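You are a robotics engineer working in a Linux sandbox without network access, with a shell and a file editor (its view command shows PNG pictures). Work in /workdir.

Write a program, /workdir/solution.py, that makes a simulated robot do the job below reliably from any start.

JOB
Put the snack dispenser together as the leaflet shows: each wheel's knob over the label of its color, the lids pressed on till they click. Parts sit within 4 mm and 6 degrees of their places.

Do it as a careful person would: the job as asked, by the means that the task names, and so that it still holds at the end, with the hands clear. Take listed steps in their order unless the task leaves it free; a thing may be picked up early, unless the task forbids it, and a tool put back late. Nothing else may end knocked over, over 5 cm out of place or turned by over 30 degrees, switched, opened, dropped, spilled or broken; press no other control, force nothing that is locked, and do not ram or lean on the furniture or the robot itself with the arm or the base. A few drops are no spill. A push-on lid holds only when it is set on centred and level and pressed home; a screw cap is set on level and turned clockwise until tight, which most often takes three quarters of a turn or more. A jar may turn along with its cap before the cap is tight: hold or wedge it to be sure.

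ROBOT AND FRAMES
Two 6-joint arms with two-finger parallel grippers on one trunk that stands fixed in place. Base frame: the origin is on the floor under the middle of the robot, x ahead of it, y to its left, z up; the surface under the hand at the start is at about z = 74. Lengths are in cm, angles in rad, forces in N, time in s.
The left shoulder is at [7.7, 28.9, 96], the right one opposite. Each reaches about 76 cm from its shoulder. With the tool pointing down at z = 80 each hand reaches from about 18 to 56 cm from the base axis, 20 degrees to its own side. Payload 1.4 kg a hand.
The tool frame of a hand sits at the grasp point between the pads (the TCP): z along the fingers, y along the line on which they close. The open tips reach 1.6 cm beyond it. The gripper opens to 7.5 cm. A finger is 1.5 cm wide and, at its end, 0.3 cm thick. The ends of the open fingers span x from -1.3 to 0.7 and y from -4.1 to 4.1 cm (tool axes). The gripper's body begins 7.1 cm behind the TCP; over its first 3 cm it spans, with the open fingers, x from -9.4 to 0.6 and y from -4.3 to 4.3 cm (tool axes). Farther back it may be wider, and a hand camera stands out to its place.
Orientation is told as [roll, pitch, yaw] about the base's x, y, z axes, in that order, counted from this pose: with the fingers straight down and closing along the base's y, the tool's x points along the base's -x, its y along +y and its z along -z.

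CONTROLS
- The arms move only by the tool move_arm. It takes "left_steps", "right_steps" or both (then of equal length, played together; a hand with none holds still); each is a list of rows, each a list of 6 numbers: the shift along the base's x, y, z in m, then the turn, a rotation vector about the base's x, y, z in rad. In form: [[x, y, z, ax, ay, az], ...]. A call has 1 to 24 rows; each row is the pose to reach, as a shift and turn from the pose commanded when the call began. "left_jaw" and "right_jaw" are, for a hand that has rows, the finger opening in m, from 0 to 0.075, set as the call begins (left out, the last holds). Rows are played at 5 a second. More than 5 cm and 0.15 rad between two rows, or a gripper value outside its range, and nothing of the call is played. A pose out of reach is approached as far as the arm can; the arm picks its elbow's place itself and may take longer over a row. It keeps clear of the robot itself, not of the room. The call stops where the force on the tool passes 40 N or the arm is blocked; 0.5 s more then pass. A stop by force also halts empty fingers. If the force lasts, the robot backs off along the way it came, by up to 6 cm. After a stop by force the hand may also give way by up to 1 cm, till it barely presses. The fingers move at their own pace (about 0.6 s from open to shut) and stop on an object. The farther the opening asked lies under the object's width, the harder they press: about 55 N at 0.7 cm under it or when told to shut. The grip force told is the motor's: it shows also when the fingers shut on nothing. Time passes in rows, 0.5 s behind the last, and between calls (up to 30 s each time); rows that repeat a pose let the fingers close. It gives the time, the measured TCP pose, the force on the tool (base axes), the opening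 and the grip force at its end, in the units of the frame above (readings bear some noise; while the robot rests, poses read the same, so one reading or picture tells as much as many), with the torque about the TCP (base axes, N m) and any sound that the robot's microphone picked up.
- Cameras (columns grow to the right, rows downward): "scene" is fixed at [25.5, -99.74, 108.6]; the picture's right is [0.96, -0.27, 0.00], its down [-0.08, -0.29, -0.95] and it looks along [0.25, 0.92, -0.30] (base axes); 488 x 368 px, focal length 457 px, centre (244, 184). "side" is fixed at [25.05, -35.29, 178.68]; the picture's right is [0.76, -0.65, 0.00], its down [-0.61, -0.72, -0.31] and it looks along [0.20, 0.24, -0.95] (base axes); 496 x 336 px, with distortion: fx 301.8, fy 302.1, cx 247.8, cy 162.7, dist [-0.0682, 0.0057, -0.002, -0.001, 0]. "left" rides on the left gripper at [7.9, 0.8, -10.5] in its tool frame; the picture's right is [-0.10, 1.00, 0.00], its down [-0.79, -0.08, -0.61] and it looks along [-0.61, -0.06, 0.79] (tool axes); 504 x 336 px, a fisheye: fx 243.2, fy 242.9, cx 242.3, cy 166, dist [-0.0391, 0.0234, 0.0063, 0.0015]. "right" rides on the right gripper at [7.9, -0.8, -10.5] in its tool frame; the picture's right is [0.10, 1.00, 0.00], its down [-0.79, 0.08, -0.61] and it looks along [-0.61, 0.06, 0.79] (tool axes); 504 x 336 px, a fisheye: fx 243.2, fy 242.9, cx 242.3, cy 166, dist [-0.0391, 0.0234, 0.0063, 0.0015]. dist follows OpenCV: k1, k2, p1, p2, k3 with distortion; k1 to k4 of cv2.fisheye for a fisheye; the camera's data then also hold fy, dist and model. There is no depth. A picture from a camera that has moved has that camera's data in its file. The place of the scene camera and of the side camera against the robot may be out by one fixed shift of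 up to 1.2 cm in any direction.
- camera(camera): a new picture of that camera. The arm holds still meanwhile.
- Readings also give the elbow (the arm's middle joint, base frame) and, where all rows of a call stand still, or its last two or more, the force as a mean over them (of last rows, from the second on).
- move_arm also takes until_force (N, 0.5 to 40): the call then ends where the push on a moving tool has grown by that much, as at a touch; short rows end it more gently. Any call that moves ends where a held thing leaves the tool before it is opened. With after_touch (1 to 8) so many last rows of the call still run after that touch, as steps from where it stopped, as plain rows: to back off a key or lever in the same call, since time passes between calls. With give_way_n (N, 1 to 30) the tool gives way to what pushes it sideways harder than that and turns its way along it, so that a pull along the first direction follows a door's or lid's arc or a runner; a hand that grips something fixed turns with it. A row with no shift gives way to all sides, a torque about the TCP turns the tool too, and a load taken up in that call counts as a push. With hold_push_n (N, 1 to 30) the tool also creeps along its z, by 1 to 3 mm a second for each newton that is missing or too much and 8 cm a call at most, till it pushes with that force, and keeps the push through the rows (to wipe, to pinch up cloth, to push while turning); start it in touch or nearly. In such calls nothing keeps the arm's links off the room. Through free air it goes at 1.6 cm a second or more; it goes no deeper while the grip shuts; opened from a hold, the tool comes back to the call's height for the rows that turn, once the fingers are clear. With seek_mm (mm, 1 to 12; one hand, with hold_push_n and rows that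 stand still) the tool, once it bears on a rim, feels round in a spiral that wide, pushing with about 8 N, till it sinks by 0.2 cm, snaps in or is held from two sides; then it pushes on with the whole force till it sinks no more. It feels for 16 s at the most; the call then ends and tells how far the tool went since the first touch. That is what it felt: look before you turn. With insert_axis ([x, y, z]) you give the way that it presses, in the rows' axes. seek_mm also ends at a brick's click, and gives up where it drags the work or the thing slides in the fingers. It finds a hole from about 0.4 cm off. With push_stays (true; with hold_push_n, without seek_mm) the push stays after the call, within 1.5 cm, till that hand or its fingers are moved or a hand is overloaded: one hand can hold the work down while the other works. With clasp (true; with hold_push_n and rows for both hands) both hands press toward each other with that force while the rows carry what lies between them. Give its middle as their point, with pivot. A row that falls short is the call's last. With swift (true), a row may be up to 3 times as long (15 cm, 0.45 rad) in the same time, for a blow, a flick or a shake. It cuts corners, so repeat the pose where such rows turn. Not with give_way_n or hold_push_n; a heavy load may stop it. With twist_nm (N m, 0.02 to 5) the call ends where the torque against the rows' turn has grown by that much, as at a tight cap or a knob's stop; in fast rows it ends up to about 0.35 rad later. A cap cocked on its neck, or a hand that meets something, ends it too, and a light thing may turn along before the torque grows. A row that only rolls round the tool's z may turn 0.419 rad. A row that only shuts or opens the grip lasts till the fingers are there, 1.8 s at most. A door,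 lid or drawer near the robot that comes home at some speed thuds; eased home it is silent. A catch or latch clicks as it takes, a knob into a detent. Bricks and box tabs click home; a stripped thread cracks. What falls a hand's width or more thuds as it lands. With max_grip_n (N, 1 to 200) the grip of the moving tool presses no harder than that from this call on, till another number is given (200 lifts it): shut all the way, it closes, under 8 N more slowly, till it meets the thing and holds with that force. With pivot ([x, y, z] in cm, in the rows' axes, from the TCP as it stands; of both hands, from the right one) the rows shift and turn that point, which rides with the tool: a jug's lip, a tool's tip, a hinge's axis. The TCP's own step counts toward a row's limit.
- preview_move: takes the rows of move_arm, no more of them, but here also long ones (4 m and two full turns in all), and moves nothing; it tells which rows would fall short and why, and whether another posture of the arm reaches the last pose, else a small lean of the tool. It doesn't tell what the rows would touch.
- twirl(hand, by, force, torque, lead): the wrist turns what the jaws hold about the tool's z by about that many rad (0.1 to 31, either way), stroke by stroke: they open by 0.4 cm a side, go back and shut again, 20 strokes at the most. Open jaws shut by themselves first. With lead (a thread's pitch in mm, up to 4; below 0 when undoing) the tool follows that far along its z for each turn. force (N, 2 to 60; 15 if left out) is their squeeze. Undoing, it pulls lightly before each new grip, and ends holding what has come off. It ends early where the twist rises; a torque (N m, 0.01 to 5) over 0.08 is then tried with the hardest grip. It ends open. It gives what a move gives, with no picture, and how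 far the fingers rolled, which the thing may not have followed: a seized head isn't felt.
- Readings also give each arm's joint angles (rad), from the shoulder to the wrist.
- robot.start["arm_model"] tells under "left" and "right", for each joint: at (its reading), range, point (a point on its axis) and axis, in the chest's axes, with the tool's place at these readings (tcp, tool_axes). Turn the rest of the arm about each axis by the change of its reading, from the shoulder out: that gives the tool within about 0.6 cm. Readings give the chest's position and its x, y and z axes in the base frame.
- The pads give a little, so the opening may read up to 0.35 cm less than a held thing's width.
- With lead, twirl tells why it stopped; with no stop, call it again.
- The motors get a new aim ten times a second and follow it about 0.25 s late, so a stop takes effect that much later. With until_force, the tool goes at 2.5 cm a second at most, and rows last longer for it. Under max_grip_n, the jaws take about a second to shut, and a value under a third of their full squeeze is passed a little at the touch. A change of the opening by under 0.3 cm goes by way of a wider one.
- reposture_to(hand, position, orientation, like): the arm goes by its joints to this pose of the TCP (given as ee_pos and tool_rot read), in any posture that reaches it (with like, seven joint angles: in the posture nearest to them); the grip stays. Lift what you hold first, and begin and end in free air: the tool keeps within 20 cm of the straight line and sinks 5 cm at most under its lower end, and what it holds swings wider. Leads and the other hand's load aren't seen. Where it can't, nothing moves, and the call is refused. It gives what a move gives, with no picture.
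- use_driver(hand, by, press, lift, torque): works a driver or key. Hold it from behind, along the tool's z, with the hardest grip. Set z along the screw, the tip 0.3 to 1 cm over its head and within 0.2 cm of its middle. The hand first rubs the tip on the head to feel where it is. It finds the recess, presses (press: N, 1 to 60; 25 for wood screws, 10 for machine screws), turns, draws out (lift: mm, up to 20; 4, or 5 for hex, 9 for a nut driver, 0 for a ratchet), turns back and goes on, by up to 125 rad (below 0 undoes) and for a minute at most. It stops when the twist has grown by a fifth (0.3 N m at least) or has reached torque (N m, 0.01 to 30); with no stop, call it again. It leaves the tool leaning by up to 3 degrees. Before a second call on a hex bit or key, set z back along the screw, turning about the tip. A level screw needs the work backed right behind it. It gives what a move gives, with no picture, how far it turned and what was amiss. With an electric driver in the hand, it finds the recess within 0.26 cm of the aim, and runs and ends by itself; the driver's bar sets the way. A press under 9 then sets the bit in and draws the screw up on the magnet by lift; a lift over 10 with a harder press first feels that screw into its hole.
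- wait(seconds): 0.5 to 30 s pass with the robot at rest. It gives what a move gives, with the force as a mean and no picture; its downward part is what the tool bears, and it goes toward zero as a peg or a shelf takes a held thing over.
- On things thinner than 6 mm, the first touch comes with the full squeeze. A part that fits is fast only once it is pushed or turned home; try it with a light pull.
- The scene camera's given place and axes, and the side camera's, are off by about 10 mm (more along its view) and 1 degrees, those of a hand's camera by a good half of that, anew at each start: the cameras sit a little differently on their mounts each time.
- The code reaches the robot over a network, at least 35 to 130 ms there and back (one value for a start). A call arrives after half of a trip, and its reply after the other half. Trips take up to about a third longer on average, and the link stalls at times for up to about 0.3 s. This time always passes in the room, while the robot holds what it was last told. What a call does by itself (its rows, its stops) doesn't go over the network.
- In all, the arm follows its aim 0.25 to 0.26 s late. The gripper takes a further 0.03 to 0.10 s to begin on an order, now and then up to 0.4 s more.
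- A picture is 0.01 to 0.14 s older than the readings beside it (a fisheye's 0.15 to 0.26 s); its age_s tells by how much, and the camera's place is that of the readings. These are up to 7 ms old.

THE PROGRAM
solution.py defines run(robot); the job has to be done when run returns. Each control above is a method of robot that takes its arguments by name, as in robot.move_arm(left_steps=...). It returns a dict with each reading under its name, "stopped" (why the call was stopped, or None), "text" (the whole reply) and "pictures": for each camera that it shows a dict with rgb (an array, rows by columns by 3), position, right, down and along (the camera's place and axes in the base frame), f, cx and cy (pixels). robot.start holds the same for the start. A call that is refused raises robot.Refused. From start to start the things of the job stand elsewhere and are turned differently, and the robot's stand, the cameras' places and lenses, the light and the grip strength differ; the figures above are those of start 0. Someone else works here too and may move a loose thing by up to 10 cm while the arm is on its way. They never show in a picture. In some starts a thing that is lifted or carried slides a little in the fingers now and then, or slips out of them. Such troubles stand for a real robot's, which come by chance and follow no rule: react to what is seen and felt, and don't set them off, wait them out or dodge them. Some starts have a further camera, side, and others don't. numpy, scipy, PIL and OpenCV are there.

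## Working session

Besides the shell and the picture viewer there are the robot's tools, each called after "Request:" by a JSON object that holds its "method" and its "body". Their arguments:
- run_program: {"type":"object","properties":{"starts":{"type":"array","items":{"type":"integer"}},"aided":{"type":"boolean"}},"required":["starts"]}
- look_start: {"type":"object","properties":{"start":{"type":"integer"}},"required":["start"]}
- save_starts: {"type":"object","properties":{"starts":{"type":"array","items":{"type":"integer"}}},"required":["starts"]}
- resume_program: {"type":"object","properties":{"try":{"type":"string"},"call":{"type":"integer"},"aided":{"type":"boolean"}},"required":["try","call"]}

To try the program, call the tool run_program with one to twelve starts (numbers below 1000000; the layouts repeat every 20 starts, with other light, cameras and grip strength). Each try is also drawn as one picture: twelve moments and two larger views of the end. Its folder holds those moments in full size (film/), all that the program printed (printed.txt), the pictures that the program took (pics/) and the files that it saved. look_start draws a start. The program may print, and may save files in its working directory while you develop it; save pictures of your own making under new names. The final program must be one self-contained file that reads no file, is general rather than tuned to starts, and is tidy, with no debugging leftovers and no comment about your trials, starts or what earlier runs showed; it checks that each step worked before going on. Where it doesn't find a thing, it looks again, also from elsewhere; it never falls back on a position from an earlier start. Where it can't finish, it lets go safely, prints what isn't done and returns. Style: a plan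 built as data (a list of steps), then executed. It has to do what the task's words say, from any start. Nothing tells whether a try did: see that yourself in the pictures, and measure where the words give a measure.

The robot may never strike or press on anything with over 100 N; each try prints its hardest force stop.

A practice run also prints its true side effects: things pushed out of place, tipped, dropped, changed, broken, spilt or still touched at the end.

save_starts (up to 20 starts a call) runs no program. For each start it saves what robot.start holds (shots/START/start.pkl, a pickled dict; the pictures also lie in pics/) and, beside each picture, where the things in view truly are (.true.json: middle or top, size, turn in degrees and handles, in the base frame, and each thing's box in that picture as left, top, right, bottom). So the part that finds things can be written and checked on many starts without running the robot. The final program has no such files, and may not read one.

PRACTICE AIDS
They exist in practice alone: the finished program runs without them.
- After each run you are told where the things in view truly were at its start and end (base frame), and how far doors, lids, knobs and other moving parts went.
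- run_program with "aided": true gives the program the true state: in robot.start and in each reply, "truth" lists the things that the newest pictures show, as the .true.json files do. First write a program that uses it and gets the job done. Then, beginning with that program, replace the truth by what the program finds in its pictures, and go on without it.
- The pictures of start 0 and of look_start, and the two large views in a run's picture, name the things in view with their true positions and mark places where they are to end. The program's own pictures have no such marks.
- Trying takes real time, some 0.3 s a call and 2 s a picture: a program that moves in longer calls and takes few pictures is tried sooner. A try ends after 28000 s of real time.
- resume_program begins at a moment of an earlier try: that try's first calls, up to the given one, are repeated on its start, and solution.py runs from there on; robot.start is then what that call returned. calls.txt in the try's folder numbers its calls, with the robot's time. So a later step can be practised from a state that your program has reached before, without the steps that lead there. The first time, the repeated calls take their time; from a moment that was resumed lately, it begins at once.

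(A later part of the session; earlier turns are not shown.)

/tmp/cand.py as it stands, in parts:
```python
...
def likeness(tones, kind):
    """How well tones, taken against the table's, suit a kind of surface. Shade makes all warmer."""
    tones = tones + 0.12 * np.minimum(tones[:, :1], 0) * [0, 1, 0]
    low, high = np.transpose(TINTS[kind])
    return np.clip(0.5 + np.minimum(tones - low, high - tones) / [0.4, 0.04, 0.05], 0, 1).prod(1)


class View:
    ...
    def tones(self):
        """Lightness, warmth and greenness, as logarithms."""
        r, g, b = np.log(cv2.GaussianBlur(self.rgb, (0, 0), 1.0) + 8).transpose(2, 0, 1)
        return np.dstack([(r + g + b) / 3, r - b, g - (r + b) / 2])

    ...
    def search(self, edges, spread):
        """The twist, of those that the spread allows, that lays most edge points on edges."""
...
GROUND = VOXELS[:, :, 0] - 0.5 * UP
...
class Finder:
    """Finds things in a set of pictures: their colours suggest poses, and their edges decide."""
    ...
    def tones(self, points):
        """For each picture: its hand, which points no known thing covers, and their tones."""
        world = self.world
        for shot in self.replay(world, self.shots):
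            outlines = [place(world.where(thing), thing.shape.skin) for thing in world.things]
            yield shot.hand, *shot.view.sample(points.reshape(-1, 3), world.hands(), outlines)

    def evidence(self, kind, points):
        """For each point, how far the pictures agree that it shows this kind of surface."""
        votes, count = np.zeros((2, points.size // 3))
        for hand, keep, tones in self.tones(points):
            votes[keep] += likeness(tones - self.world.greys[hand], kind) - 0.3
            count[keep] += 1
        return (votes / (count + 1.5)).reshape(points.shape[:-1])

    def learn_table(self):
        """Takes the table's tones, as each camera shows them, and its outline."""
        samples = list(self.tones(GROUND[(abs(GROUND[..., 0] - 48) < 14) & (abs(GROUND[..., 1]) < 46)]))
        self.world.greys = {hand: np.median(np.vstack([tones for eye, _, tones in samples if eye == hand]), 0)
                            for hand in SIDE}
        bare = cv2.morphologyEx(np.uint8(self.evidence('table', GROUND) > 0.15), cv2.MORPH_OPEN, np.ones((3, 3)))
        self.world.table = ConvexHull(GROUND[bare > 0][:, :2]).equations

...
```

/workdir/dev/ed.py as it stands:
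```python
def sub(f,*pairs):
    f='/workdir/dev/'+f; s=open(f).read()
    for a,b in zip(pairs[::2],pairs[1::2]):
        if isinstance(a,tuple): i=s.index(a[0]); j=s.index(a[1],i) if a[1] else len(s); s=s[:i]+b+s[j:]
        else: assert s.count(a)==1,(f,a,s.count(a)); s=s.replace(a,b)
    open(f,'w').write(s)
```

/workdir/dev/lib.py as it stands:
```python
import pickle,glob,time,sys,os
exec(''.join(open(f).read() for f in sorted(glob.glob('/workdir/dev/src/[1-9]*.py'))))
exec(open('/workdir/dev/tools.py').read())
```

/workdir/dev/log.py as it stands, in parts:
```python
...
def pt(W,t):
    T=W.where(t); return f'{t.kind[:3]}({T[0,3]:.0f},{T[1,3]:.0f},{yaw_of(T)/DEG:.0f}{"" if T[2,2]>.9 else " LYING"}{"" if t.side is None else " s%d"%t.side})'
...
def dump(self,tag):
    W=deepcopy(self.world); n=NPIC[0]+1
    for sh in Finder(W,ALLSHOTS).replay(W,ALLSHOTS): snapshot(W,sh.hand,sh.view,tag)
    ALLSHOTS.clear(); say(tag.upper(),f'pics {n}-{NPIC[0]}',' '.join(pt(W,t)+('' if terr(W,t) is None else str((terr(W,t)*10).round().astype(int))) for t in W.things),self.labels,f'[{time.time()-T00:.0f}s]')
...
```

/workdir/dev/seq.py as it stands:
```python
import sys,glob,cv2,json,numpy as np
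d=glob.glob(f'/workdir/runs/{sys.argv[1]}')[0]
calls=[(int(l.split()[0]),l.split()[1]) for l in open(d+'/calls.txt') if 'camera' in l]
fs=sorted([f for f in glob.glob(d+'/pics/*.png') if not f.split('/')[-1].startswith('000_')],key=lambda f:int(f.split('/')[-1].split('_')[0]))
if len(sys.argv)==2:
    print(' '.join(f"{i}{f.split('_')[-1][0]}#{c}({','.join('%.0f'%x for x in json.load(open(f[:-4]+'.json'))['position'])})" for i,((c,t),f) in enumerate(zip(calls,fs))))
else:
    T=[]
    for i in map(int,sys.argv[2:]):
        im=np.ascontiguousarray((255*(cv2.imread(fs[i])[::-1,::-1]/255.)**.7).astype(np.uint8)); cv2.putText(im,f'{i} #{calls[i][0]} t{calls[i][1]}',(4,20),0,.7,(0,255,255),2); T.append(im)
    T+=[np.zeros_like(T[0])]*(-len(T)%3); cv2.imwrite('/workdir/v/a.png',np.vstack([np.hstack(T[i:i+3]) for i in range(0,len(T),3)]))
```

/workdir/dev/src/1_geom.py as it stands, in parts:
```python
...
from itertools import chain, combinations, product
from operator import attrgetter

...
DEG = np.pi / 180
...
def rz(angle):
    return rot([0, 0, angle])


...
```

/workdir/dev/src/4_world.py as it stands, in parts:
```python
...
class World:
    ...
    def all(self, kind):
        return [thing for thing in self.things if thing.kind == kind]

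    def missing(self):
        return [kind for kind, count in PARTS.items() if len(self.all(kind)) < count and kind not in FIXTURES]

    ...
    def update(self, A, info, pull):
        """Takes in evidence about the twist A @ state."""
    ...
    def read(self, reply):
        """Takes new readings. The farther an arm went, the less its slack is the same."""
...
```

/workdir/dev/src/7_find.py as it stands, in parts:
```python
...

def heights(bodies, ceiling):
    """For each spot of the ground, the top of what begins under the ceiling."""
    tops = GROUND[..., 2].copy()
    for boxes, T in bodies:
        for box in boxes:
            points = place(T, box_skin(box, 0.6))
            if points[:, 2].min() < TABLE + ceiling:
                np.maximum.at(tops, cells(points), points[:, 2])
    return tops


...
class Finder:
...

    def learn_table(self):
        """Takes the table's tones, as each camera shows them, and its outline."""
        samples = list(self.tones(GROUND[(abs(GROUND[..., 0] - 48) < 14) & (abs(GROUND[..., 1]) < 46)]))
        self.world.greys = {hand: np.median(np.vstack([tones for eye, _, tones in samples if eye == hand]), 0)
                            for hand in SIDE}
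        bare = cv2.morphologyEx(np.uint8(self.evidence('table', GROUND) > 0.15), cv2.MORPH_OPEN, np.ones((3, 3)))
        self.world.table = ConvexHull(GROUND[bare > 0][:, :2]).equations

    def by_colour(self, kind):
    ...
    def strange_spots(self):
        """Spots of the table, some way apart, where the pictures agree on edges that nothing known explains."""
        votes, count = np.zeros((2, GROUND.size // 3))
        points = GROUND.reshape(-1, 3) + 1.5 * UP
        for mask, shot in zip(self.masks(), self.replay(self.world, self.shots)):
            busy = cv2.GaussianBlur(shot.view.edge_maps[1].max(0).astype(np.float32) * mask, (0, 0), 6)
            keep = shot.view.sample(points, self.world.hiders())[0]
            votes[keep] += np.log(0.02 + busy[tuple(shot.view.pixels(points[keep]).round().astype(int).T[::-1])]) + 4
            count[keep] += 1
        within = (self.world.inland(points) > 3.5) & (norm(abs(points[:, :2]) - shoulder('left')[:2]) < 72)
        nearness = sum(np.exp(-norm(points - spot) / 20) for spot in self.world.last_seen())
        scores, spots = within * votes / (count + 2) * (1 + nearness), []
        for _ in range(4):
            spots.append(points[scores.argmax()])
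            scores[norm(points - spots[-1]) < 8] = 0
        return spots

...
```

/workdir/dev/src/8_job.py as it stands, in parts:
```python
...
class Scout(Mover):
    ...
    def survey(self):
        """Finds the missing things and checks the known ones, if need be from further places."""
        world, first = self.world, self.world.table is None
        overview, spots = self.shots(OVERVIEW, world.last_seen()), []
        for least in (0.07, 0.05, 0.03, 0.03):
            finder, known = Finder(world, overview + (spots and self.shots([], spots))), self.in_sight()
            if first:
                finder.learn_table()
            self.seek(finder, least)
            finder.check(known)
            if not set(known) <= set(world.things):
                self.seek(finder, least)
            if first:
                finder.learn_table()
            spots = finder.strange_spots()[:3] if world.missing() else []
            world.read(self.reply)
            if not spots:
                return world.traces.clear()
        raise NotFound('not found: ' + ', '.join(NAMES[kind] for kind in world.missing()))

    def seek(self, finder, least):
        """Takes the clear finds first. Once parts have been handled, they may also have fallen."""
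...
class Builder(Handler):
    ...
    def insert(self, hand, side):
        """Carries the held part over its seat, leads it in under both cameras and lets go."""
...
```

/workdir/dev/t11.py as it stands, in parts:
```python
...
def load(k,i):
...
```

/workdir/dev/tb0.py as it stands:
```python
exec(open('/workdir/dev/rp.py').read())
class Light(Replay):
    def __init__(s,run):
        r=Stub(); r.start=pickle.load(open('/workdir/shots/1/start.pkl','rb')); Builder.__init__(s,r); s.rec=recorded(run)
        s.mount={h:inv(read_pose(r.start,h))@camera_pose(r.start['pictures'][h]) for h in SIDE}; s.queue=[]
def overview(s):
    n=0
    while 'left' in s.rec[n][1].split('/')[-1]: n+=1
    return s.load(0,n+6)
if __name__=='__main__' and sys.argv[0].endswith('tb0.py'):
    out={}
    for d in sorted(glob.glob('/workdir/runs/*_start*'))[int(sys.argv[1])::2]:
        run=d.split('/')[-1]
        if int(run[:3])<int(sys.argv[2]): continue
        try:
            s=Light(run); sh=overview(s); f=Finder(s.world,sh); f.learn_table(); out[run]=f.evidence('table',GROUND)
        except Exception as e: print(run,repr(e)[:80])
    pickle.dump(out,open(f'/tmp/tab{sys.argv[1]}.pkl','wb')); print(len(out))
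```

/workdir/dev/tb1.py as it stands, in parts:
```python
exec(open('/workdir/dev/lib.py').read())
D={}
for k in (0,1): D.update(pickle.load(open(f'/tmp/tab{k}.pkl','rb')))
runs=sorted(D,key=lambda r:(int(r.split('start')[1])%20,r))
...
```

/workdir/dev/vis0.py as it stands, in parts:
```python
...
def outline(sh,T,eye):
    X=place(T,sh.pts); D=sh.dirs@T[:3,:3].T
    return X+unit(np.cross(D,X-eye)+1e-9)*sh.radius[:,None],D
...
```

View /workdir/v/a.png

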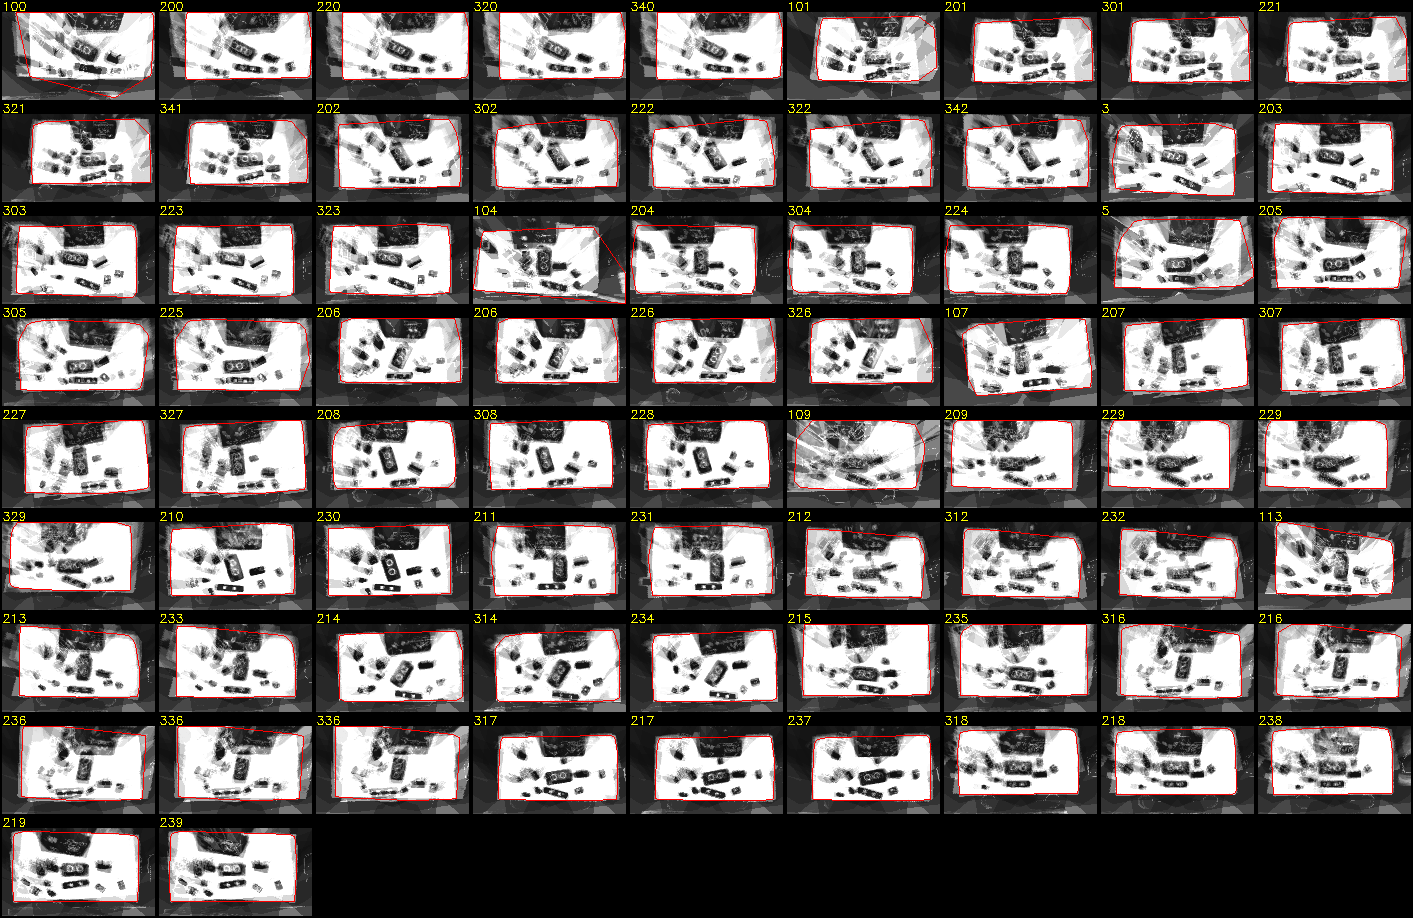

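```bash
cd /workdir/dev; export OMP_NUM_THREADS=1 OPENBLAS_NUM_THREADS=1; cat > tb2.py <<'EOF'
exec(open('/workdir/dev/tb0.py').read())
out={}
runs=[d.split('/')[-1] for d in sorted(glob.glob('/workdir/runs/*_start*'))]
runs=[r for r in runs if r[:3] in sys.argv[2].split(',')][int(sys.argv[1])::2]
for run in runs:
    try:
        s=Light(run); sh=overview(s); f=Finder(s.world,sh); f.learn_table(); e0=f.evidence('table',GROUND); s.seek(f,0.07); f.learn_table()
        out[run]=(e0,f.evidence('table',GROUND),[(t.kind,t.T) for t in s.world.things],[(h,k,likeness(t-s.world.greys[h],'table').astype(np.float16)) for h,k,t in f.tones(GROUND)])
        pickle.dump(out,open(f'/tmp/tab2_{sys.argv[1]}_{sys.argv[2][:3]}.pkl','wb'))
    except Exception as e: print(run,repr(e)[:80])
print(len(out))
EOF
(timeout 560 python3 tb2.py 0 042,041,039 & timeout 560 python3 tb2.py 1 042,041,039; wait)
cat > tb3.py <<'EOF'
exec(open('/workdir/dev/lib.py').read())
D={}
for f in glob.glob('/tmp/tab2_*.pkl'): D.update(pickle.load(open(f,'rb')))
ims=[]
for r in sorted(D,key=lambda r:(int(r.split('start')[1])%20,r)):
    e=D[r][1]; bare=cv2.morphologyEx(np.uint8(e>0.15),cv2.MORPH_OPEN,np.ones((3,3)))
    im=np.dstack([np.clip(e*300+120,0,255)]*3).astype(np.uint8); im=cv2.resize(im,None,fx=2,fy=2,interpolation=0)
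    h=cv2.convexHull(2*np.argwhere(bare>0)[:,::-1].astype(np.int32)); cv2.polylines(im,[h],True,(0,0,255),1)
    im=np.ascontiguousarray(im[::-1,::-1]); im=cv2.copyMakeBorder(im,12,2,2,2,0); cv2.putText(im,r[9:],(2,10),0,.4,(0,255,255),1); ims.append(im)
ims+=[ims[0]*0]*(-len(ims)%4)
cv2.imwrite('/workdir/v/a.png',np.vstack([np.hstack(ims[i:i+4]) for i in range(0,len(ims),4)]))
EOF
python3 tb3.py
```

```text
7
7
```

View /workdir/v/a.png

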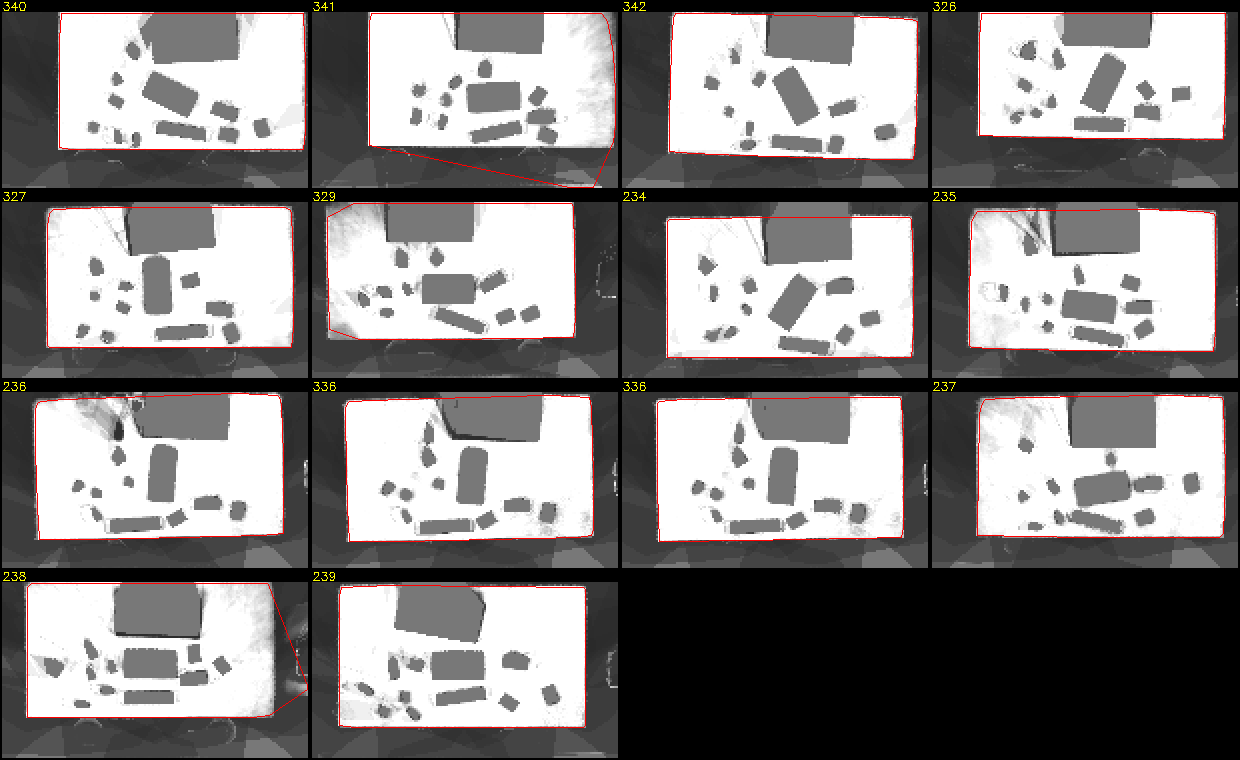

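```bash
cd /workdir/dev; export OMP_NUM_THREADS=1; cp -r src /tmp/src_bak11; grep -n "ConvexHull\|itemgetter\|attrgetter" src/*.py | head; grep -n "inland" src/*.py | cut -c1-170; cat > /tmp/e2.py <<'EOF'
import sys; sys.path.insert(0,'/workdir/dev')
from ed import sub
sub('src/7_find.py',
'''        bare = cv2.morphologyEx(np.uint8(self.evidence('table', GROUND) > 0.15), cv2.MORPH_OPEN, np.ones((3, 3)))
        self.world.table = ConvexHull(GROUND[bare > 0][:, :2]).equations
''',
'''        self.world.table = best_rectangle(GROUND[..., :2].reshape(-1, 2), self.evidence('table', GROUND).ravel() - 0.05)
''',
'''def heights(bodies, ceiling):
''',
'''def best_rectangle(points, votes):
    """The equations of the sides of the rectangle, roughly square to the robot, whose points have most votes."""
    found = []
    for yaw in np.arange(-12, 12.1, 0.5):
        normals = np.array([rz((yaw + turn) * DEG)[:2, 0] for turn in (0, 90, 180, 270)])
        along, reach = points @ normals.T, np.full(4, np.inf)
        for side in [0, 2, 1, 3] * 2:
            between = np.flatnonzero(np.delete(along <= reach, side, 1).all(1))
            outward = between[np.argsort(along[between, side])]
            sums = np.cumsum(votes[outward])
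            reach[side] = along[outward[sums.argmax()], side]
        found.append((sums.max(), np.c_[normals, -reach]))
    return max(found, key=itemgetter(0))[1]


def heights(bodies, ceiling):
''')
sub('src/1_geom.py','from operator import attrgetter','from operator import attrgetter, itemgetter')
EOF
python3 /tmp/e2.py; cat > tb4.py <<'EOF'
exec(open('/workdir/dev/lib.py').read())
D={};E={}
for k in (0,1): D.update(pickle.load(open(f'/tmp/tab{k}.pkl','rb')))
for f in glob.glob('/tmp/tab2_*.pkl'): E.update(pickle.load(open(f,'rb')))
items=[(r[9:],D[r]) for r in sorted(D,key=lambda r:(int(r.split('start')[1])%20,r))]+[(r[9:]+' 2nd',E[r][1]) for r in sorted(E)]
ims=[]
for r,e in items:
    t0=time.time(); eq=best_rectangle(GROUND[...,:2].reshape(-1,2),e.ravel()-.05)
    im=np.dstack([np.clip(e*400+120,0,255)]*3).astype(np.uint8)
    C=np.array([np.linalg.solve(eq[[k,(k+1)%4],:2],-eq[[k,(k+1)%4],2]) for k in range(4)])
    cv2.polylines(im,[np.int32(np.round(C-GROUND[0,0,:2]))[:,::-1].copy()],True,(0,0,255),1)
    im=np.ascontiguousarray(im[::-1,::-1]); im=cv2.copyMakeBorder(im,12,2,2,2,0); cv2.putText(im,r,(2,10),0,.4,(0,255,255),1); ims.append(im)
    if '2nd' in r:
        bare=cv2.morphologyEx(np.uint8(e>0.15),cv2.MORPH_OPEN,np.ones((3,3))); H=ConvexHull(GROUND[bare>0][:,:2]).equations
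        p=np.array([[20,0],[45,-60],[45,50]]); print(r,'size',(-eq[:2,2]-eq[2:,2]).round(1),'yaw',round(np.arctan2(eq[0,1],eq[0,0])/DEG,1),'new-old',((p@H[:,:2].T+H[:,2]).max(1)-(p@eq[:,:2].T+eq[:,2]).max(1)).round(1),f'{time.time()-t0:.2f}s')
ims+=[ims[0]*0]*(-len(ims)%9)
cv2.imwrite('/workdir/v/a.png',np.vstack([np.hstack(ims[i:i+9]) for i in range(0,len(ims),9)]))
EOF
python3 tb4.py
```

```text
src/1_geom.py:10:from operator import attrgetter
src/1_geom.py:15:from scipy.spatial import ConvexHull
src/2_shapes.py:47:        planes = ConvexHull(place(self.frame, points)).equations
src/4_world.py:245:            best = max(filter(convinces, map(attempt, slips[1:])), key=attrgetter('margin'), default=first)
src/7_find.py:94:        self.world.table = ConvexHull(GROUND[bare > 0][:, :2]).equations
src/8_job.py:9:COST = attrgetter('cost')
src/4_world.py:116:    def inland(self, points):
src/5_plan.py:285:        free = (self.world.inland(skins).min(1) > 2.5) & (skins[..., 0] < 62).all(1)
src/5_plan.py:354:            risk += (middle[:, 2] - TABLE) / 10 + (12 - world.inland(middle)).clip(0) / 2 + (4 - apart).clip(0, 6) / 3
src/7_find.py:107:        maps = np.where(self.world.inland(GROUND) > -1, maps, -1)
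src/7_find.py:137:        within = (self.world.inland(points) > 3.5) & (norm(abs(points[:, :2]) - shoulder('left')[:2]) < 72)
src/8_job.py:301:                     + (max(15 - world.inland(T[:3, 3]), 0) if rests else 3 * (T[2, 2] < 0.9)) for T in spots]
src/8_job.py:400:            if gaps.min() < min(gaps[0], 0.5) - 0.3 or self.world.inland(skin + run * way).min() < 2:
src/8_job.py:477:        inland = world.inland(rim).min(1)
src/8_job.py:478:        if inland.min() < min(-1, inland[0] - 0.3) or inland[-1] < min(0, inland[0]):
234 2nd size [ 70.2 123.5] yaw 0.5 new-old [0.6 0.2 0.2] 0.23s
235 2nd size [ 70.6 123.4] yaw -1.0 new-old [0.1 0.2 0.1] 0.23s
236 2nd size [ 70.7 124. ] yaw 1.5 new-old [0.1 0.5 0.3] 0.22s
237 2nd size [ 70. 124.] yaw 0.0 new-old [0.  0.2 0.3] 0.22s
238 2nd size [ 68.  123.5] yaw 0.5 new-old [  0.4 -12.2   0.1] 0.22s
239 2nd size [ 71.2 123.6] yaw -0.5 new-old [0.5 0.2 0.4] 0.23s
326 2nd size [ 63.6 123.7] yaw -1.0 new-old [0.1 0.5 0.8] 0.22s
327 2nd size [ 70.3 123.4] yaw 0.5 new-old [0.6 0.2 0.2] 0.22s
329 2nd size [ 68.1 124. ] yaw 0.5 new-old [0.3 0.1 0.6] 0.22s
336 2nd size [ 71.3 123.4] yaw 1.5 new-old [0.1 0.2 0. ] 0.22s
336 2nd size [ 71.1 123.5] yaw 1.0 new-old [0.  0.5 0.1] 0.22s
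340 2nd size [ 69.1 123.5] yaw -0.5 new-old [0.4 0.1 0.4] 0.23s
341 2nd size [ 67.3 123.5] yaw -0.5 new-old [-9.3  0.1  0.4] 0.22s
342 2nd size [ 71.1 123.4] yaw -1.5 new-old [ 0.2 -0.1  0.1] 0.23s
```

View /workdir/v/a.png

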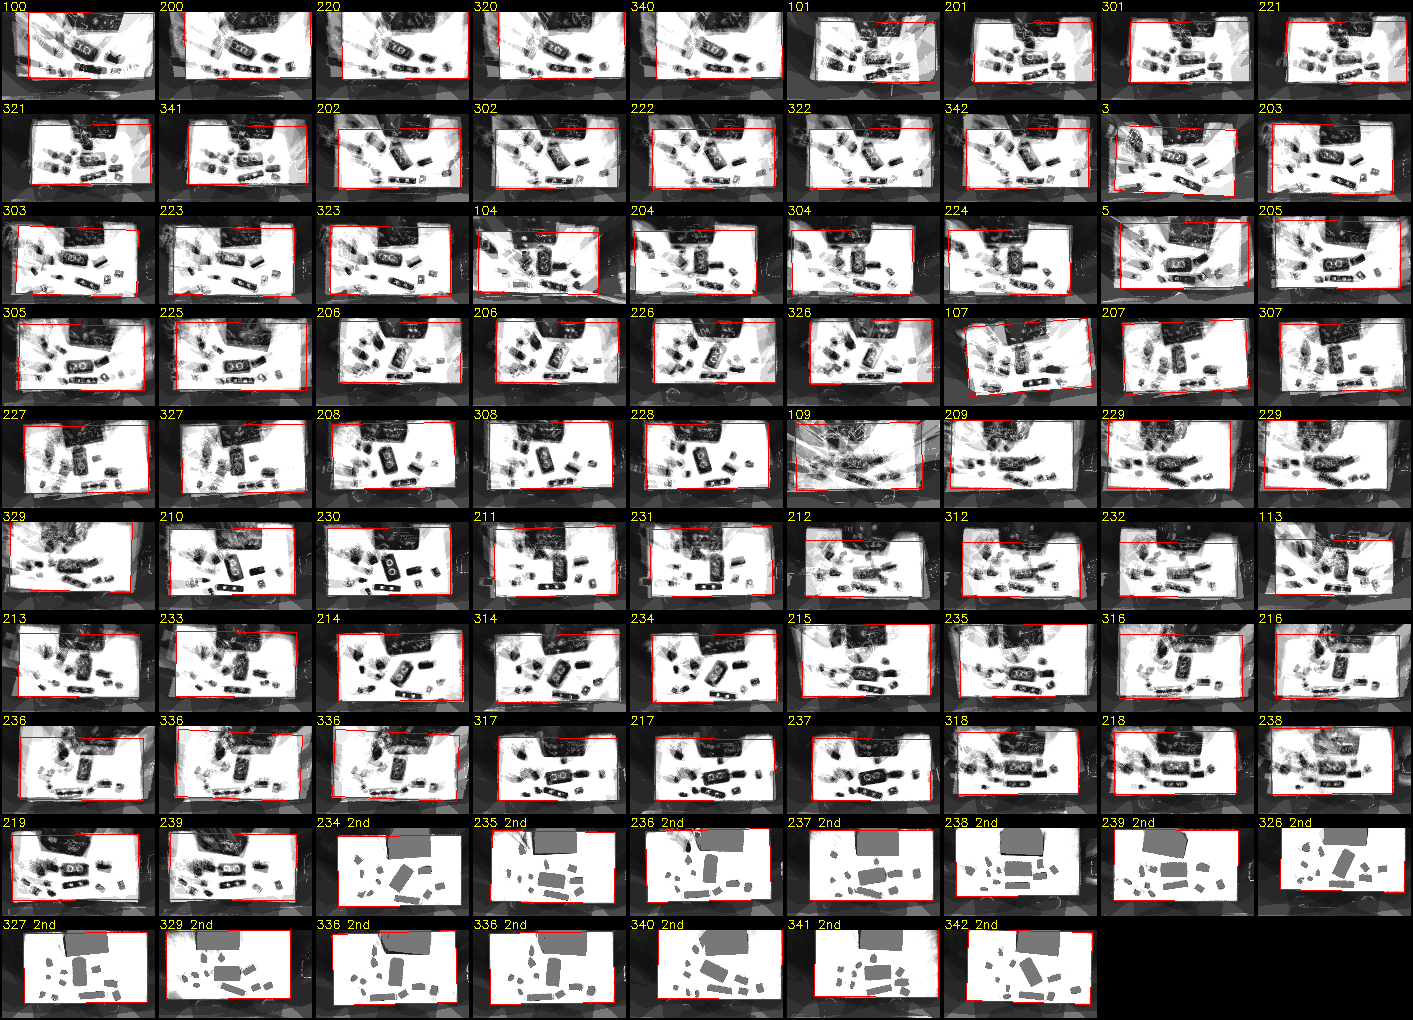

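```bash
cd /workdir/dev; export OMP_NUM_THREADS=1; sed -i 's/e.ravel()-.05)/np.maximum(e.ravel(),0)-.1)/' tb4.py; python3 tb4.py
```

```text
234 2nd size [ 70.3 123.4] yaw 0.5 new-old [0.6 0.2 0.2] 0.21s
235 2nd size [ 70.3 123.2] yaw -0.5 new-old [0.2 0.1 0. ] 0.22s
236 2nd size [ 70.3 123.9] yaw 1.5 new-old [0.  0.5 0.2] 0.23s
237 2nd size [ 70.7 122.5] yaw -0.5 new-old [ 0.1 -0.6 -0.3] 0.22s
238 2nd size [ 68.  123.3] yaw 0.5 new-old [  0.4 -12.3   0.1] 0.21s
239 2nd size [ 71.2 123.6] yaw -0.5 new-old [0.5 0.2 0.4] 0.23s
326 2nd size [ 62.9 123.3] yaw -0.5 new-old [-0.1  0.5  0.4] 0.22s
327 2nd size [ 70.3 123.4] yaw 0.5 new-old [0.6 0.2 0.2] 0.22s
329 2nd size [ 67.9 123.8] yaw 1.0 new-old [0.1 0.1 0.7] 0.22s
336 2nd size [ 70.9 123.4] yaw 1.5 new-old [0.1 0.2 0. ] 0.23s
336 2nd size [ 70.9 123.5] yaw 1.0 new-old [0.  0.5 0.1] 0.22s
340 2nd size [ 69.1 123.5] yaw -0.5 new-old [0.4 0.1 0.4] 0.21s
341 2nd size [ 67.3 123.5] yaw -0.5 new-old [-9.3  0.1  0.4] 0.22s
342 2nd size [ 71.  123.3] yaw -1.5 new-old [ 0.2 -0.1  0. ] 0.23s
```

View /workdir/v/a.png

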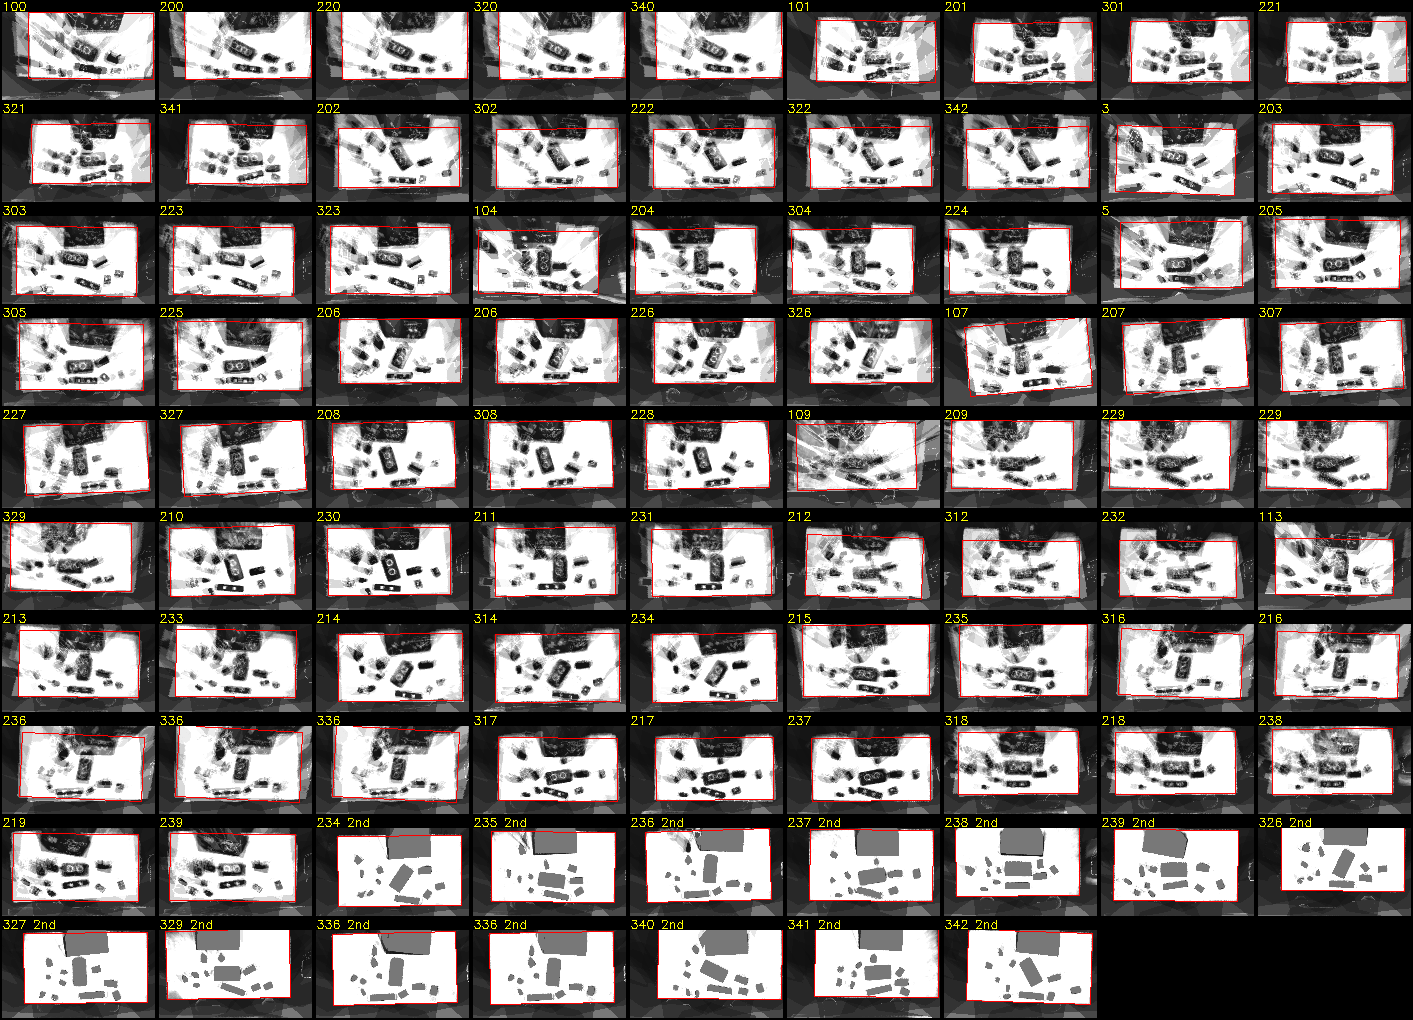

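```bash
cd /workdir/dev; export OMP_NUM_THREADS=1 OPENBLAS_NUM_THREADS=1; grep -n "'leaflet'" src/2_shapes.py | head -4;  grep -n "def leaflet" -A14 src/2_shapes.py; cat > tb5.py <<'EOF'
exec(open('/workdir/dev/lib.py').read())
import re
D={}
for k in (0,1): D.update(pickle.load(open(f'/tmp/tab{k}.pkl','rb')))
L={}
for f in sorted(glob.glob('/workdir/runs/*/log.txt')):
    m=[l for l in open(f) if l.startswith('SURVEY pics 1-')]
    if m and 'lea(' in m[0]: L[int(f.split('start')[1].split('/')[0])%20]=[(a,float(b),float(c)) for a,b,c in re.findall(r'(\w{3})\((-?\d+),(-?\d+),',m[0])]
print(sorted(L))
for r in sorted(D,key=lambda r:(int(r.split('start')[1])%20,r)):
    k=int(r.split('start')[1])%20; e=D[r]
    if k not in L or int(r[:3])<23: continue
    P=np.array([t[1:] for t in L[k]]); out=[]
    bare=cv2.morphologyEx(np.uint8(e>0.15),cv2.MORPH_OPEN,np.ones((3,3)))
    for eq in (ConvexHull(GROUND[bare>0][:,:2]).equations,best_rectangle(GROUND[...,:2].reshape(-1,2),np.maximum(e.ravel(),0)-.1),best_rectangle(GROUND[...,:2].reshape(-1,2),np.maximum(e.ravel(),0)-.05)):
        d=-(P@eq[:,:2].T+eq[:,2]).max(1); o=np.argsort(d)[:2]; out.append(' '.join(f'{L[k][i][0]}{d[i]:.0f}' for i in o))
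    if re.search(r'[a-z](-\d|[0-4]\b)',' '.join(out)): print(r,' | '.join(out))
EOF
python3 tb5.py
```

```text
225:          'orange': wheel_shape(4), 'green': wheel_shape(6), 'leaflet': leaflet_shape()}
227:PARTS = {'foot': 1, 'leaflet': 1, 'block': 1, 'leg': 2, 'bridge': 1, 'chute': 2, 'orange': 1, 'green': 1,
229:FIXTURES = ('leaflet', 'block')
244:         'leg': [(-1.2, 0.6), (0.025, 0.3), both(0.06)], 'leaflet': [(0.2, 9), both(0.2), both(0.06)]}
133:def leaflet_shape():
134-    s = Shape()
135-    s.frame = pose(rx(62 * DEG), (0, -2.6, 13.4))
136-    s.block(both(21), both(14.85), (-0.3, 0))
137-    s.rect((0, 0, 0), 21, 14.85, -1)
138-    return s.finish(*[[both(21), (0.53 * z - 9.7, 9.7), (z, z + 4.4)] for z in np.arange(6) * 4.4])
139-
140-
141-def leg_shape():
142-    s = Shape()
143-    s.rod(0, 0.98, 0, 8.5)
144-    s.rod(0, 0.58, 8.5, 10.3)
145-    for z, r in ((0, 0.98), (8.52, 0.98), (10.48, 0.47)):
146-        s.arc((0, 0, z), r)
147-    return s.finish([both(1), both(1), (0, 8.5)], [both(0.6), both(0.6), (8.5, 10.5)])
[0, 1, 2, 3, 4, 5, 6, 7, 8, 9, 10, 11, 12, 13, 14, 15, 16, 17, 18]
024_start200 gre4 lid5 | gre4 ora5 | gre4 ora5
029_start220 gre4 ora5 | gre4 ora5 | gre4 ora5
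038_start320 gre4 lid5 | gre4 ora5 | gre4 ora5
042_start340 gre4 ora5 | gre4 ora5 | gre4 ora5
024_start201 lea3 lid7 | lea-0 lid7 | lea4 lid7
025_start301 lea4 lid7 | lea2 lid7 | lea5 lid7
029_start221 lea3 lid7 | lea1 lid8 | lea5 lid8
038_start321 lea4 lid6 | lea1 lid7 | lea3 lid7
042_start341 lea3 lid7 | lea-0 lid8 | lea3 lid8
024_start202 lid7 lea8 | lea1 lid7 | lid7 gre8
025_start302 lid7 lea7 | lea-0 lid7 | lea6 lid7
031_start222 lea6 lid7 | lea-0 lid7 | lea4 lid7
038_start322 lea6 lid7 | lea1 lid7 | lid7 lea7
042_start342 lea6 lid7 | lea1 lid7 | lea7 lid7
031_start226 lea7 bri8 | lea4 bri8 | lea7 bri8
027_start210 ora4 bri7 | ora4 bri7 | ora4 bri7
032_start230 ora4 bri7 | ora4 bri7 | ora4 bri7
027_start212 lea3 chu10 | lea-1 chu10 | lea3 chu11
030_start312 lea3 chu10 | lea-5 chu10 | lea3 chu10
032_start232 lea2 chu10 | lea-5 chu10 | lea2 chu11
027_start215 bri4 chu8 | bri4 lid8 | bri4 lid8
039_start235 bri5 lid8 | bri4 lid8 | bri5 lid9
```

```bash
cd /workdir/dev; export OMP_NUM_THREADS=1 OPENBLAS_NUM_THREADS=1; cat > /tmp/e3.py <<'EOF'
import sys; sys.path.insert(0,'/workdir/dev')
from ed import sub
sub('src/7_find.py',
'''        self.world.table = best_rectangle(GROUND[..., :2].reshape(-1, 2), self.evidence('table', GROUND).ravel() - 0.05)
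''',
'''        points = GROUND.reshape(-1, 3)
        self.world.table = best_rectangle(points[:, :2], self.evidence('table', points).clip(0) - least)
''',
'''    def learn_table(self):
        """Takes the table's tones, as each camera shows them, and its outline."""
''',
'''    def learn_table(self, least):
        """Takes the table's tones, as each camera shows them, and its outline, within which the evidence is enough."""
''')
sub('src/8_job.py',
'''            if first:
                finder.learn_table()
            self.seek(finder, least)
''',
'''            if first:
                finder.learn_table(0.04)
            self.seek(finder, least)
''',
'''            if first:
                finder.learn_table()
            spots''',
'''            if first:
                finder.learn_table(0.1)
            spots''')
EOF
python3 /tmp/e3.py; sed -i 's/f.learn_table(); e0/f.learn_table(.04); e0/; s/s.seek(f,0.07); f.learn_table()/s.seek(f,0.07); f.learn_table(.1); print(run,len(s.world.things),s.world.missing(),s.labels,(-s.world.table[:,2]).round(1),min((round(s.world.inland(t.T[:3,3]),1),t.kind) for t in s.world.things),flush=True)/' tb2.py
(timeout 570 python3 tb2.py 0 027,029,030,031,032,042 & timeout 570 python3 tb2.py 1 027,029,030,031,032,042; wait)
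```

```text
027_start210 14 [] {'orange': -1, 'green': 1} [ 92.8  63.8 -22.2  59.7] (np.float64(3.8), 'orange')
027_start211 14 [] {'orange': -1, 'green': 1} [ 92.8  54.  -22.1  69.3] (np.float64(9.1), 'bridge')
027_start212 14 [] {'orange': -1, 'green': 1} [ 94.6  58.8 -23.7  64.4] (np.float64(7.9), 'chute')
027_start213 14 [] {'orange': -1, 'green': 1} [ 91.8  58.5 -21.6  64.7] (np.float64(6.8), 'bridge')
027_start214 14 [] {'orange': -1, 'green': 1} [ 87.9  54.2 -17.5  68.8] (np.float64(6.2), 'bridge')
027_start215 14 [] {'orange': -1, 'green': 1} [ 91.8  58.6 -21.4  64.7] (np.float64(6.5), 'bridge')
029_start217 14 [] {'orange': -1, 'green': 1} [ 93.6  53.8 -22.9  68.8] (np.float64(5.4), 'orange')
029_start216 14 [] {'orange': -1, 'green': 1} [ 92.9  58.1 -22.6  65.6] (np.float64(6.5), 'bridge')
029_start219 14 [] {'orange': -1, 'green': 1} [ 93.5  63.6 -22.5  59.7] (np.float64(6.5), 'green')
029_start218 14 [] {'orange': -1, 'green': 1} [ 95.  63. -28.  59.] (np.float64(6.3), 'orange')
029_start221 14 [] {'orange': -1, 'green': 1} [ 95.6  48.6 -28.3  74.7] (np.float64(5.1), 'lid')
029_start220 14 [] {'orange': -1, 'green': 1} [ 96.3  48.8 -26.6  74.4] (np.float64(5.2), 'green')
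030_start308 14 [] {'orange': -1, 'green': 1} [ 95.  58. -28.  64.] (np.float64(4.2), 'chute')
030_start307 14 [] {'orange': -1, 'green': 1} [ 92.8  54.8 -22.5  66.7] (np.float64(5.5), 'chute')
030_start314 14 [] {'orange': -1, 'green': 1} [ 88.   53.7 -17.6  68.8] (np.float64(6.2), 'bridge')
030_start312 14 [] {'orange': -1, 'green': 1} [ 94.3  57.8 -23.8  65.5] (np.float64(7.9), 'chute')
031_start223 14 [] {'orange': -1, 'green': 1} [ 88.5  63.7 -17.6  59.6] (np.float64(5.7), 'chute')
031_start222 14 [] {'orange': -1, 'green': 1} [ 92.9  54.3 -23.   68.7] (np.float64(5.1), 'green')
031_start225 14 [] {'orange': -1, 'green': 1} [ 92.7  58.8 -22.4  64.7] (np.float64(8.7), 'green')
031_start224 13 ['lid'] {'orange': -1, 'green': 1} [ 89.7  73.5 -19.   49.7] (np.float64(7.7), 'chute')
031_start227 14 [] {'orange': -1, 'green': 1} [ 92.8  53.8 -22.5  69.6] (np.float64(5.9), 'chute')
031_start226 14 [] {'orange': -1, 'green': 1} [ 96.2  54.  -32.7  69.3] (np.float64(6.3), 'bridge')
032_start229 14 [] {'orange': -1, 'green': 1} [ 95.6  68.4 -27.5  54.7] (np.float64(8.5), 'bridge')
032_start228 14 [] {'orange': -1, 'green': 1} [ 95.5  59.8 -27.5  63.7] (np.float64(4.5), 'chute')
032_start231 14 [] {'orange': -1, 'green': 1} [ 92.7  54.1 -22.2  69.2] (np.float64(8.9), 'bridge')
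032_start230 14 [] {'orange': -1, 'green': 1} [ 92.8  62.8 -22.5  59.8] (np.float64(3.8), 'orange')
032_start233 14 [] {'orange': -1, 'green': 1} [ 92.8  58.9 -22.4  64.4] (np.float64(7.0), 'bridge')
042_start340 14 [] {'orange': -1, 'green': 1} [ 95.6  48.8 -26.6  74.7] (np.float64(5.2), 'green')
032_start232 14 [] {'orange': -1, 'green': 1} [ 94.9  58.2 -24.   65. ] (np.float64(8.0), 'chute')
```

```bash
cd /workdir/dev; export OMP_NUM_THREADS=1 OPENBLAS_NUM_THREADS=1; cat > tb6.py <<'EOF'
exec(open('/workdir/dev/tb0.py').read())
_f=Finder.find
def find(self,kind,likely,g,least):
    t=_f(self,kind,likely,g,least)
    if kind=='lid': print('  lid',least,t and pt(self.world,t),flush=True)
    return t
Finder.find=find
for run in sys.argv[1:]:
    s=Light(run); sh=overview(s); f=Finder(s.world,sh); f.learn_table(.04); print((-s.world.table[:,2]).round(1)); s.seek(f,0.07); f.learn_table(.1)
    print(run,len(s.world.things),s.world.missing(),(-s.world.table[:,2]).round(1),flush=True)
    if s.world.missing(): s.seek(f,.05); print('again',s.world.missing())
EOF
(timeout 280 python3 tb6.py 031_start224 > /tmp/o1 & timeout 280 python3 tb6.py 042_start341 039_start238 > /tmp/o2; wait); cat /tmp/o1 /tmp/o2; python3 seq.py 031_start224 | cut -c1-700; cat ../runs/031_start224/printed.txt | head
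```

```text
[ 86.4  75.5 -16.6  49.7]
  lid 0.09 lid(40.6,-26.8,74.0 -140)
  lid 0.09 None
  lid 0.04 None
031_start224 13 ['lid'] [ 89.7  73.5 -19.   49.7]
  lid 0.09 lid(28.5,-29.6,74.0 55)
again []
[ 88.6  46.8 -24.7  72.5]
  lid 0.09 lid(53.1,-36.4,74.0 145)
  lid 0.09 lid(33.3,-41.2,74.0 70)
042_start341 14 [] [ 95.6  48.8 -28.3  74.7]
[ 94.9  62.7 -26.7  58.7]
  lid 0.09 lid(59.5,-19.6,74.0 -172)
  lid 0.09 lid(53.6,-33.5,74.0 -142)
039_start238 14 [] [ 95.5  63.8 -27.6  59.6]
0l#5(19,43,109) 1l#8(28,20,110) 2l#11(36,17,108) 3l#14(37,40,108) 4l#17(31,50,108) 5l#20(22,30,108) 6r#23(19,-43,109) 7r#26(28,-20,110) 8r#29(36,-17,108) 9r#32(37,-39,108) 10r#35(31,-50,109) 11r#38(22,-30,107) 12l#42(30,8,88) 13l#45(31,8,85) 14l#48(30,7,83) 15l#57(30,7,87) 16l#61(23,31,87) 17l#69(22,31,88) 18l#72(44,6,84) 19l#75(46,6,81) 20l#78(48,6,80) 21l#86(45,6,79) 22l#90(43,6,80) 23l#94(41,6,79) 24l#98(38,6,80) 25l#102(35,6,84) 26l#105(40,7,91) 27l#108(41,6,89) 28l#111(41,5,87) 29l#117(42,5,90) 30l#121(41,12,92) 31r#123(47,-22,94) 32l#126(41,12,90) 33r#128(47,-22,94) 34l#141(41,11,88) 35l#145(39,12,92) 36r#147(47,-22,94) 37r#152(35,-19,93) 38r#155(36,-19,91) 39r#158(36,-19,88) 40r#165(3
Trouble: the orange wheel is not where it was
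The dispenser is assembled.
```

```bash
cd /workdir/dev; export OMP_NUM_THREADS=1 OPENBLAS_NUM_THREADS=1; cat > tb7.py <<'EOF'
exec(open('/workdir/dev/tb0.py').read())
_b=Finder.by_colour
def by_colour(self,kind):
    for poses in _b(self,kind):
        if kind=='lid': print('    cand',poses[0][:2,3],len(poses),flush=True)
        yield poses
Finder.by_colour=by_colour
s=Light('031_start224'); sh=overview(s); f=Finder(s.world,sh); f.learn_table(.04)
if sys.argv[1]=='hull':
    bare=cv2.morphologyEx(np.uint8(f.evidence('table',GROUND)>0.15),cv2.MORPH_OPEN,np.ones((3,3))); s.world.table=ConvexHull(GROUND[bare>0][:,:2]).equations
s.seek(f,.07); print(sys.argv[1],s.world.missing(),[pt(s.world,t) for t in s.world.things])
EOF
(timeout 280 python3 tb7.py hull > /tmp/o1 & timeout 280 python3 tb7.py rect > /tmp/o2; wait); cat /tmp/o1 /tmp/o2
```

```text
    cand [ 40. -27.] 24
    cand [ 28. -28.] 24
hull [] ['foo(50.5,4.4,74.0 179)', 'lea(77.7,16.2,74.0 -87)', 'blo(46.7,-10.6,74.0 -92)', 'leg(46.5,-14.0,74.4 -92)', 'leg(46.8,-7.0,74.4 -93)', 'bri(27.4,-4.7,74.0 77)', 'chu(37.8,17.2,74.0 64)', 'chu(26.9,21.9,74.0 -86)', 'ora(39.3,43.2,75.6 -1)', 'can(60.6,55.0,74.0 3)', 'can(48.4,22.6,74.0 -47)', 'lid(40.6,-26.8,74.0 -140)', 'lid(28.3,-29.7,74.0 -125)', 'gre(60.7,23.6,75.9 7)']
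    cand [ 40. -27.] 24
    cand [16. 37.] 24
    cand [16. 20.] 23
    cand [16. 30.] 23
    cand [86. 73.] 10
    cand [16. 37.] 24
    cand [16. 29.] 24
    cand [16. 20.] 23
    cand [86. 73.] 11
rect ['lid'] ['foo(50.6,4.4,74.0 179)', 'lea(77.7,16.2,74.0 -87)', 'blo(46.7,-10.5,74.0 -92)', 'leg(46.6,-14.0,74.4 -92)', 'leg(46.8,-7.0,74.4 -93)', 'bri(27.4,-4.6,74.0 77)', 'chu(37.8,17.2,74.0 64)', 'chu(26.9,21.9,74.0 -86)', 'ora(39.3,43.2,75.6 -1)', 'can(60.6,55.1,74.0 3)', 'can(48.4,22.7,74.0 -47)', 'lid(40.7,-26.8,74.0 -140)', 'gre(60.7,23.7,75.9 8)']
```

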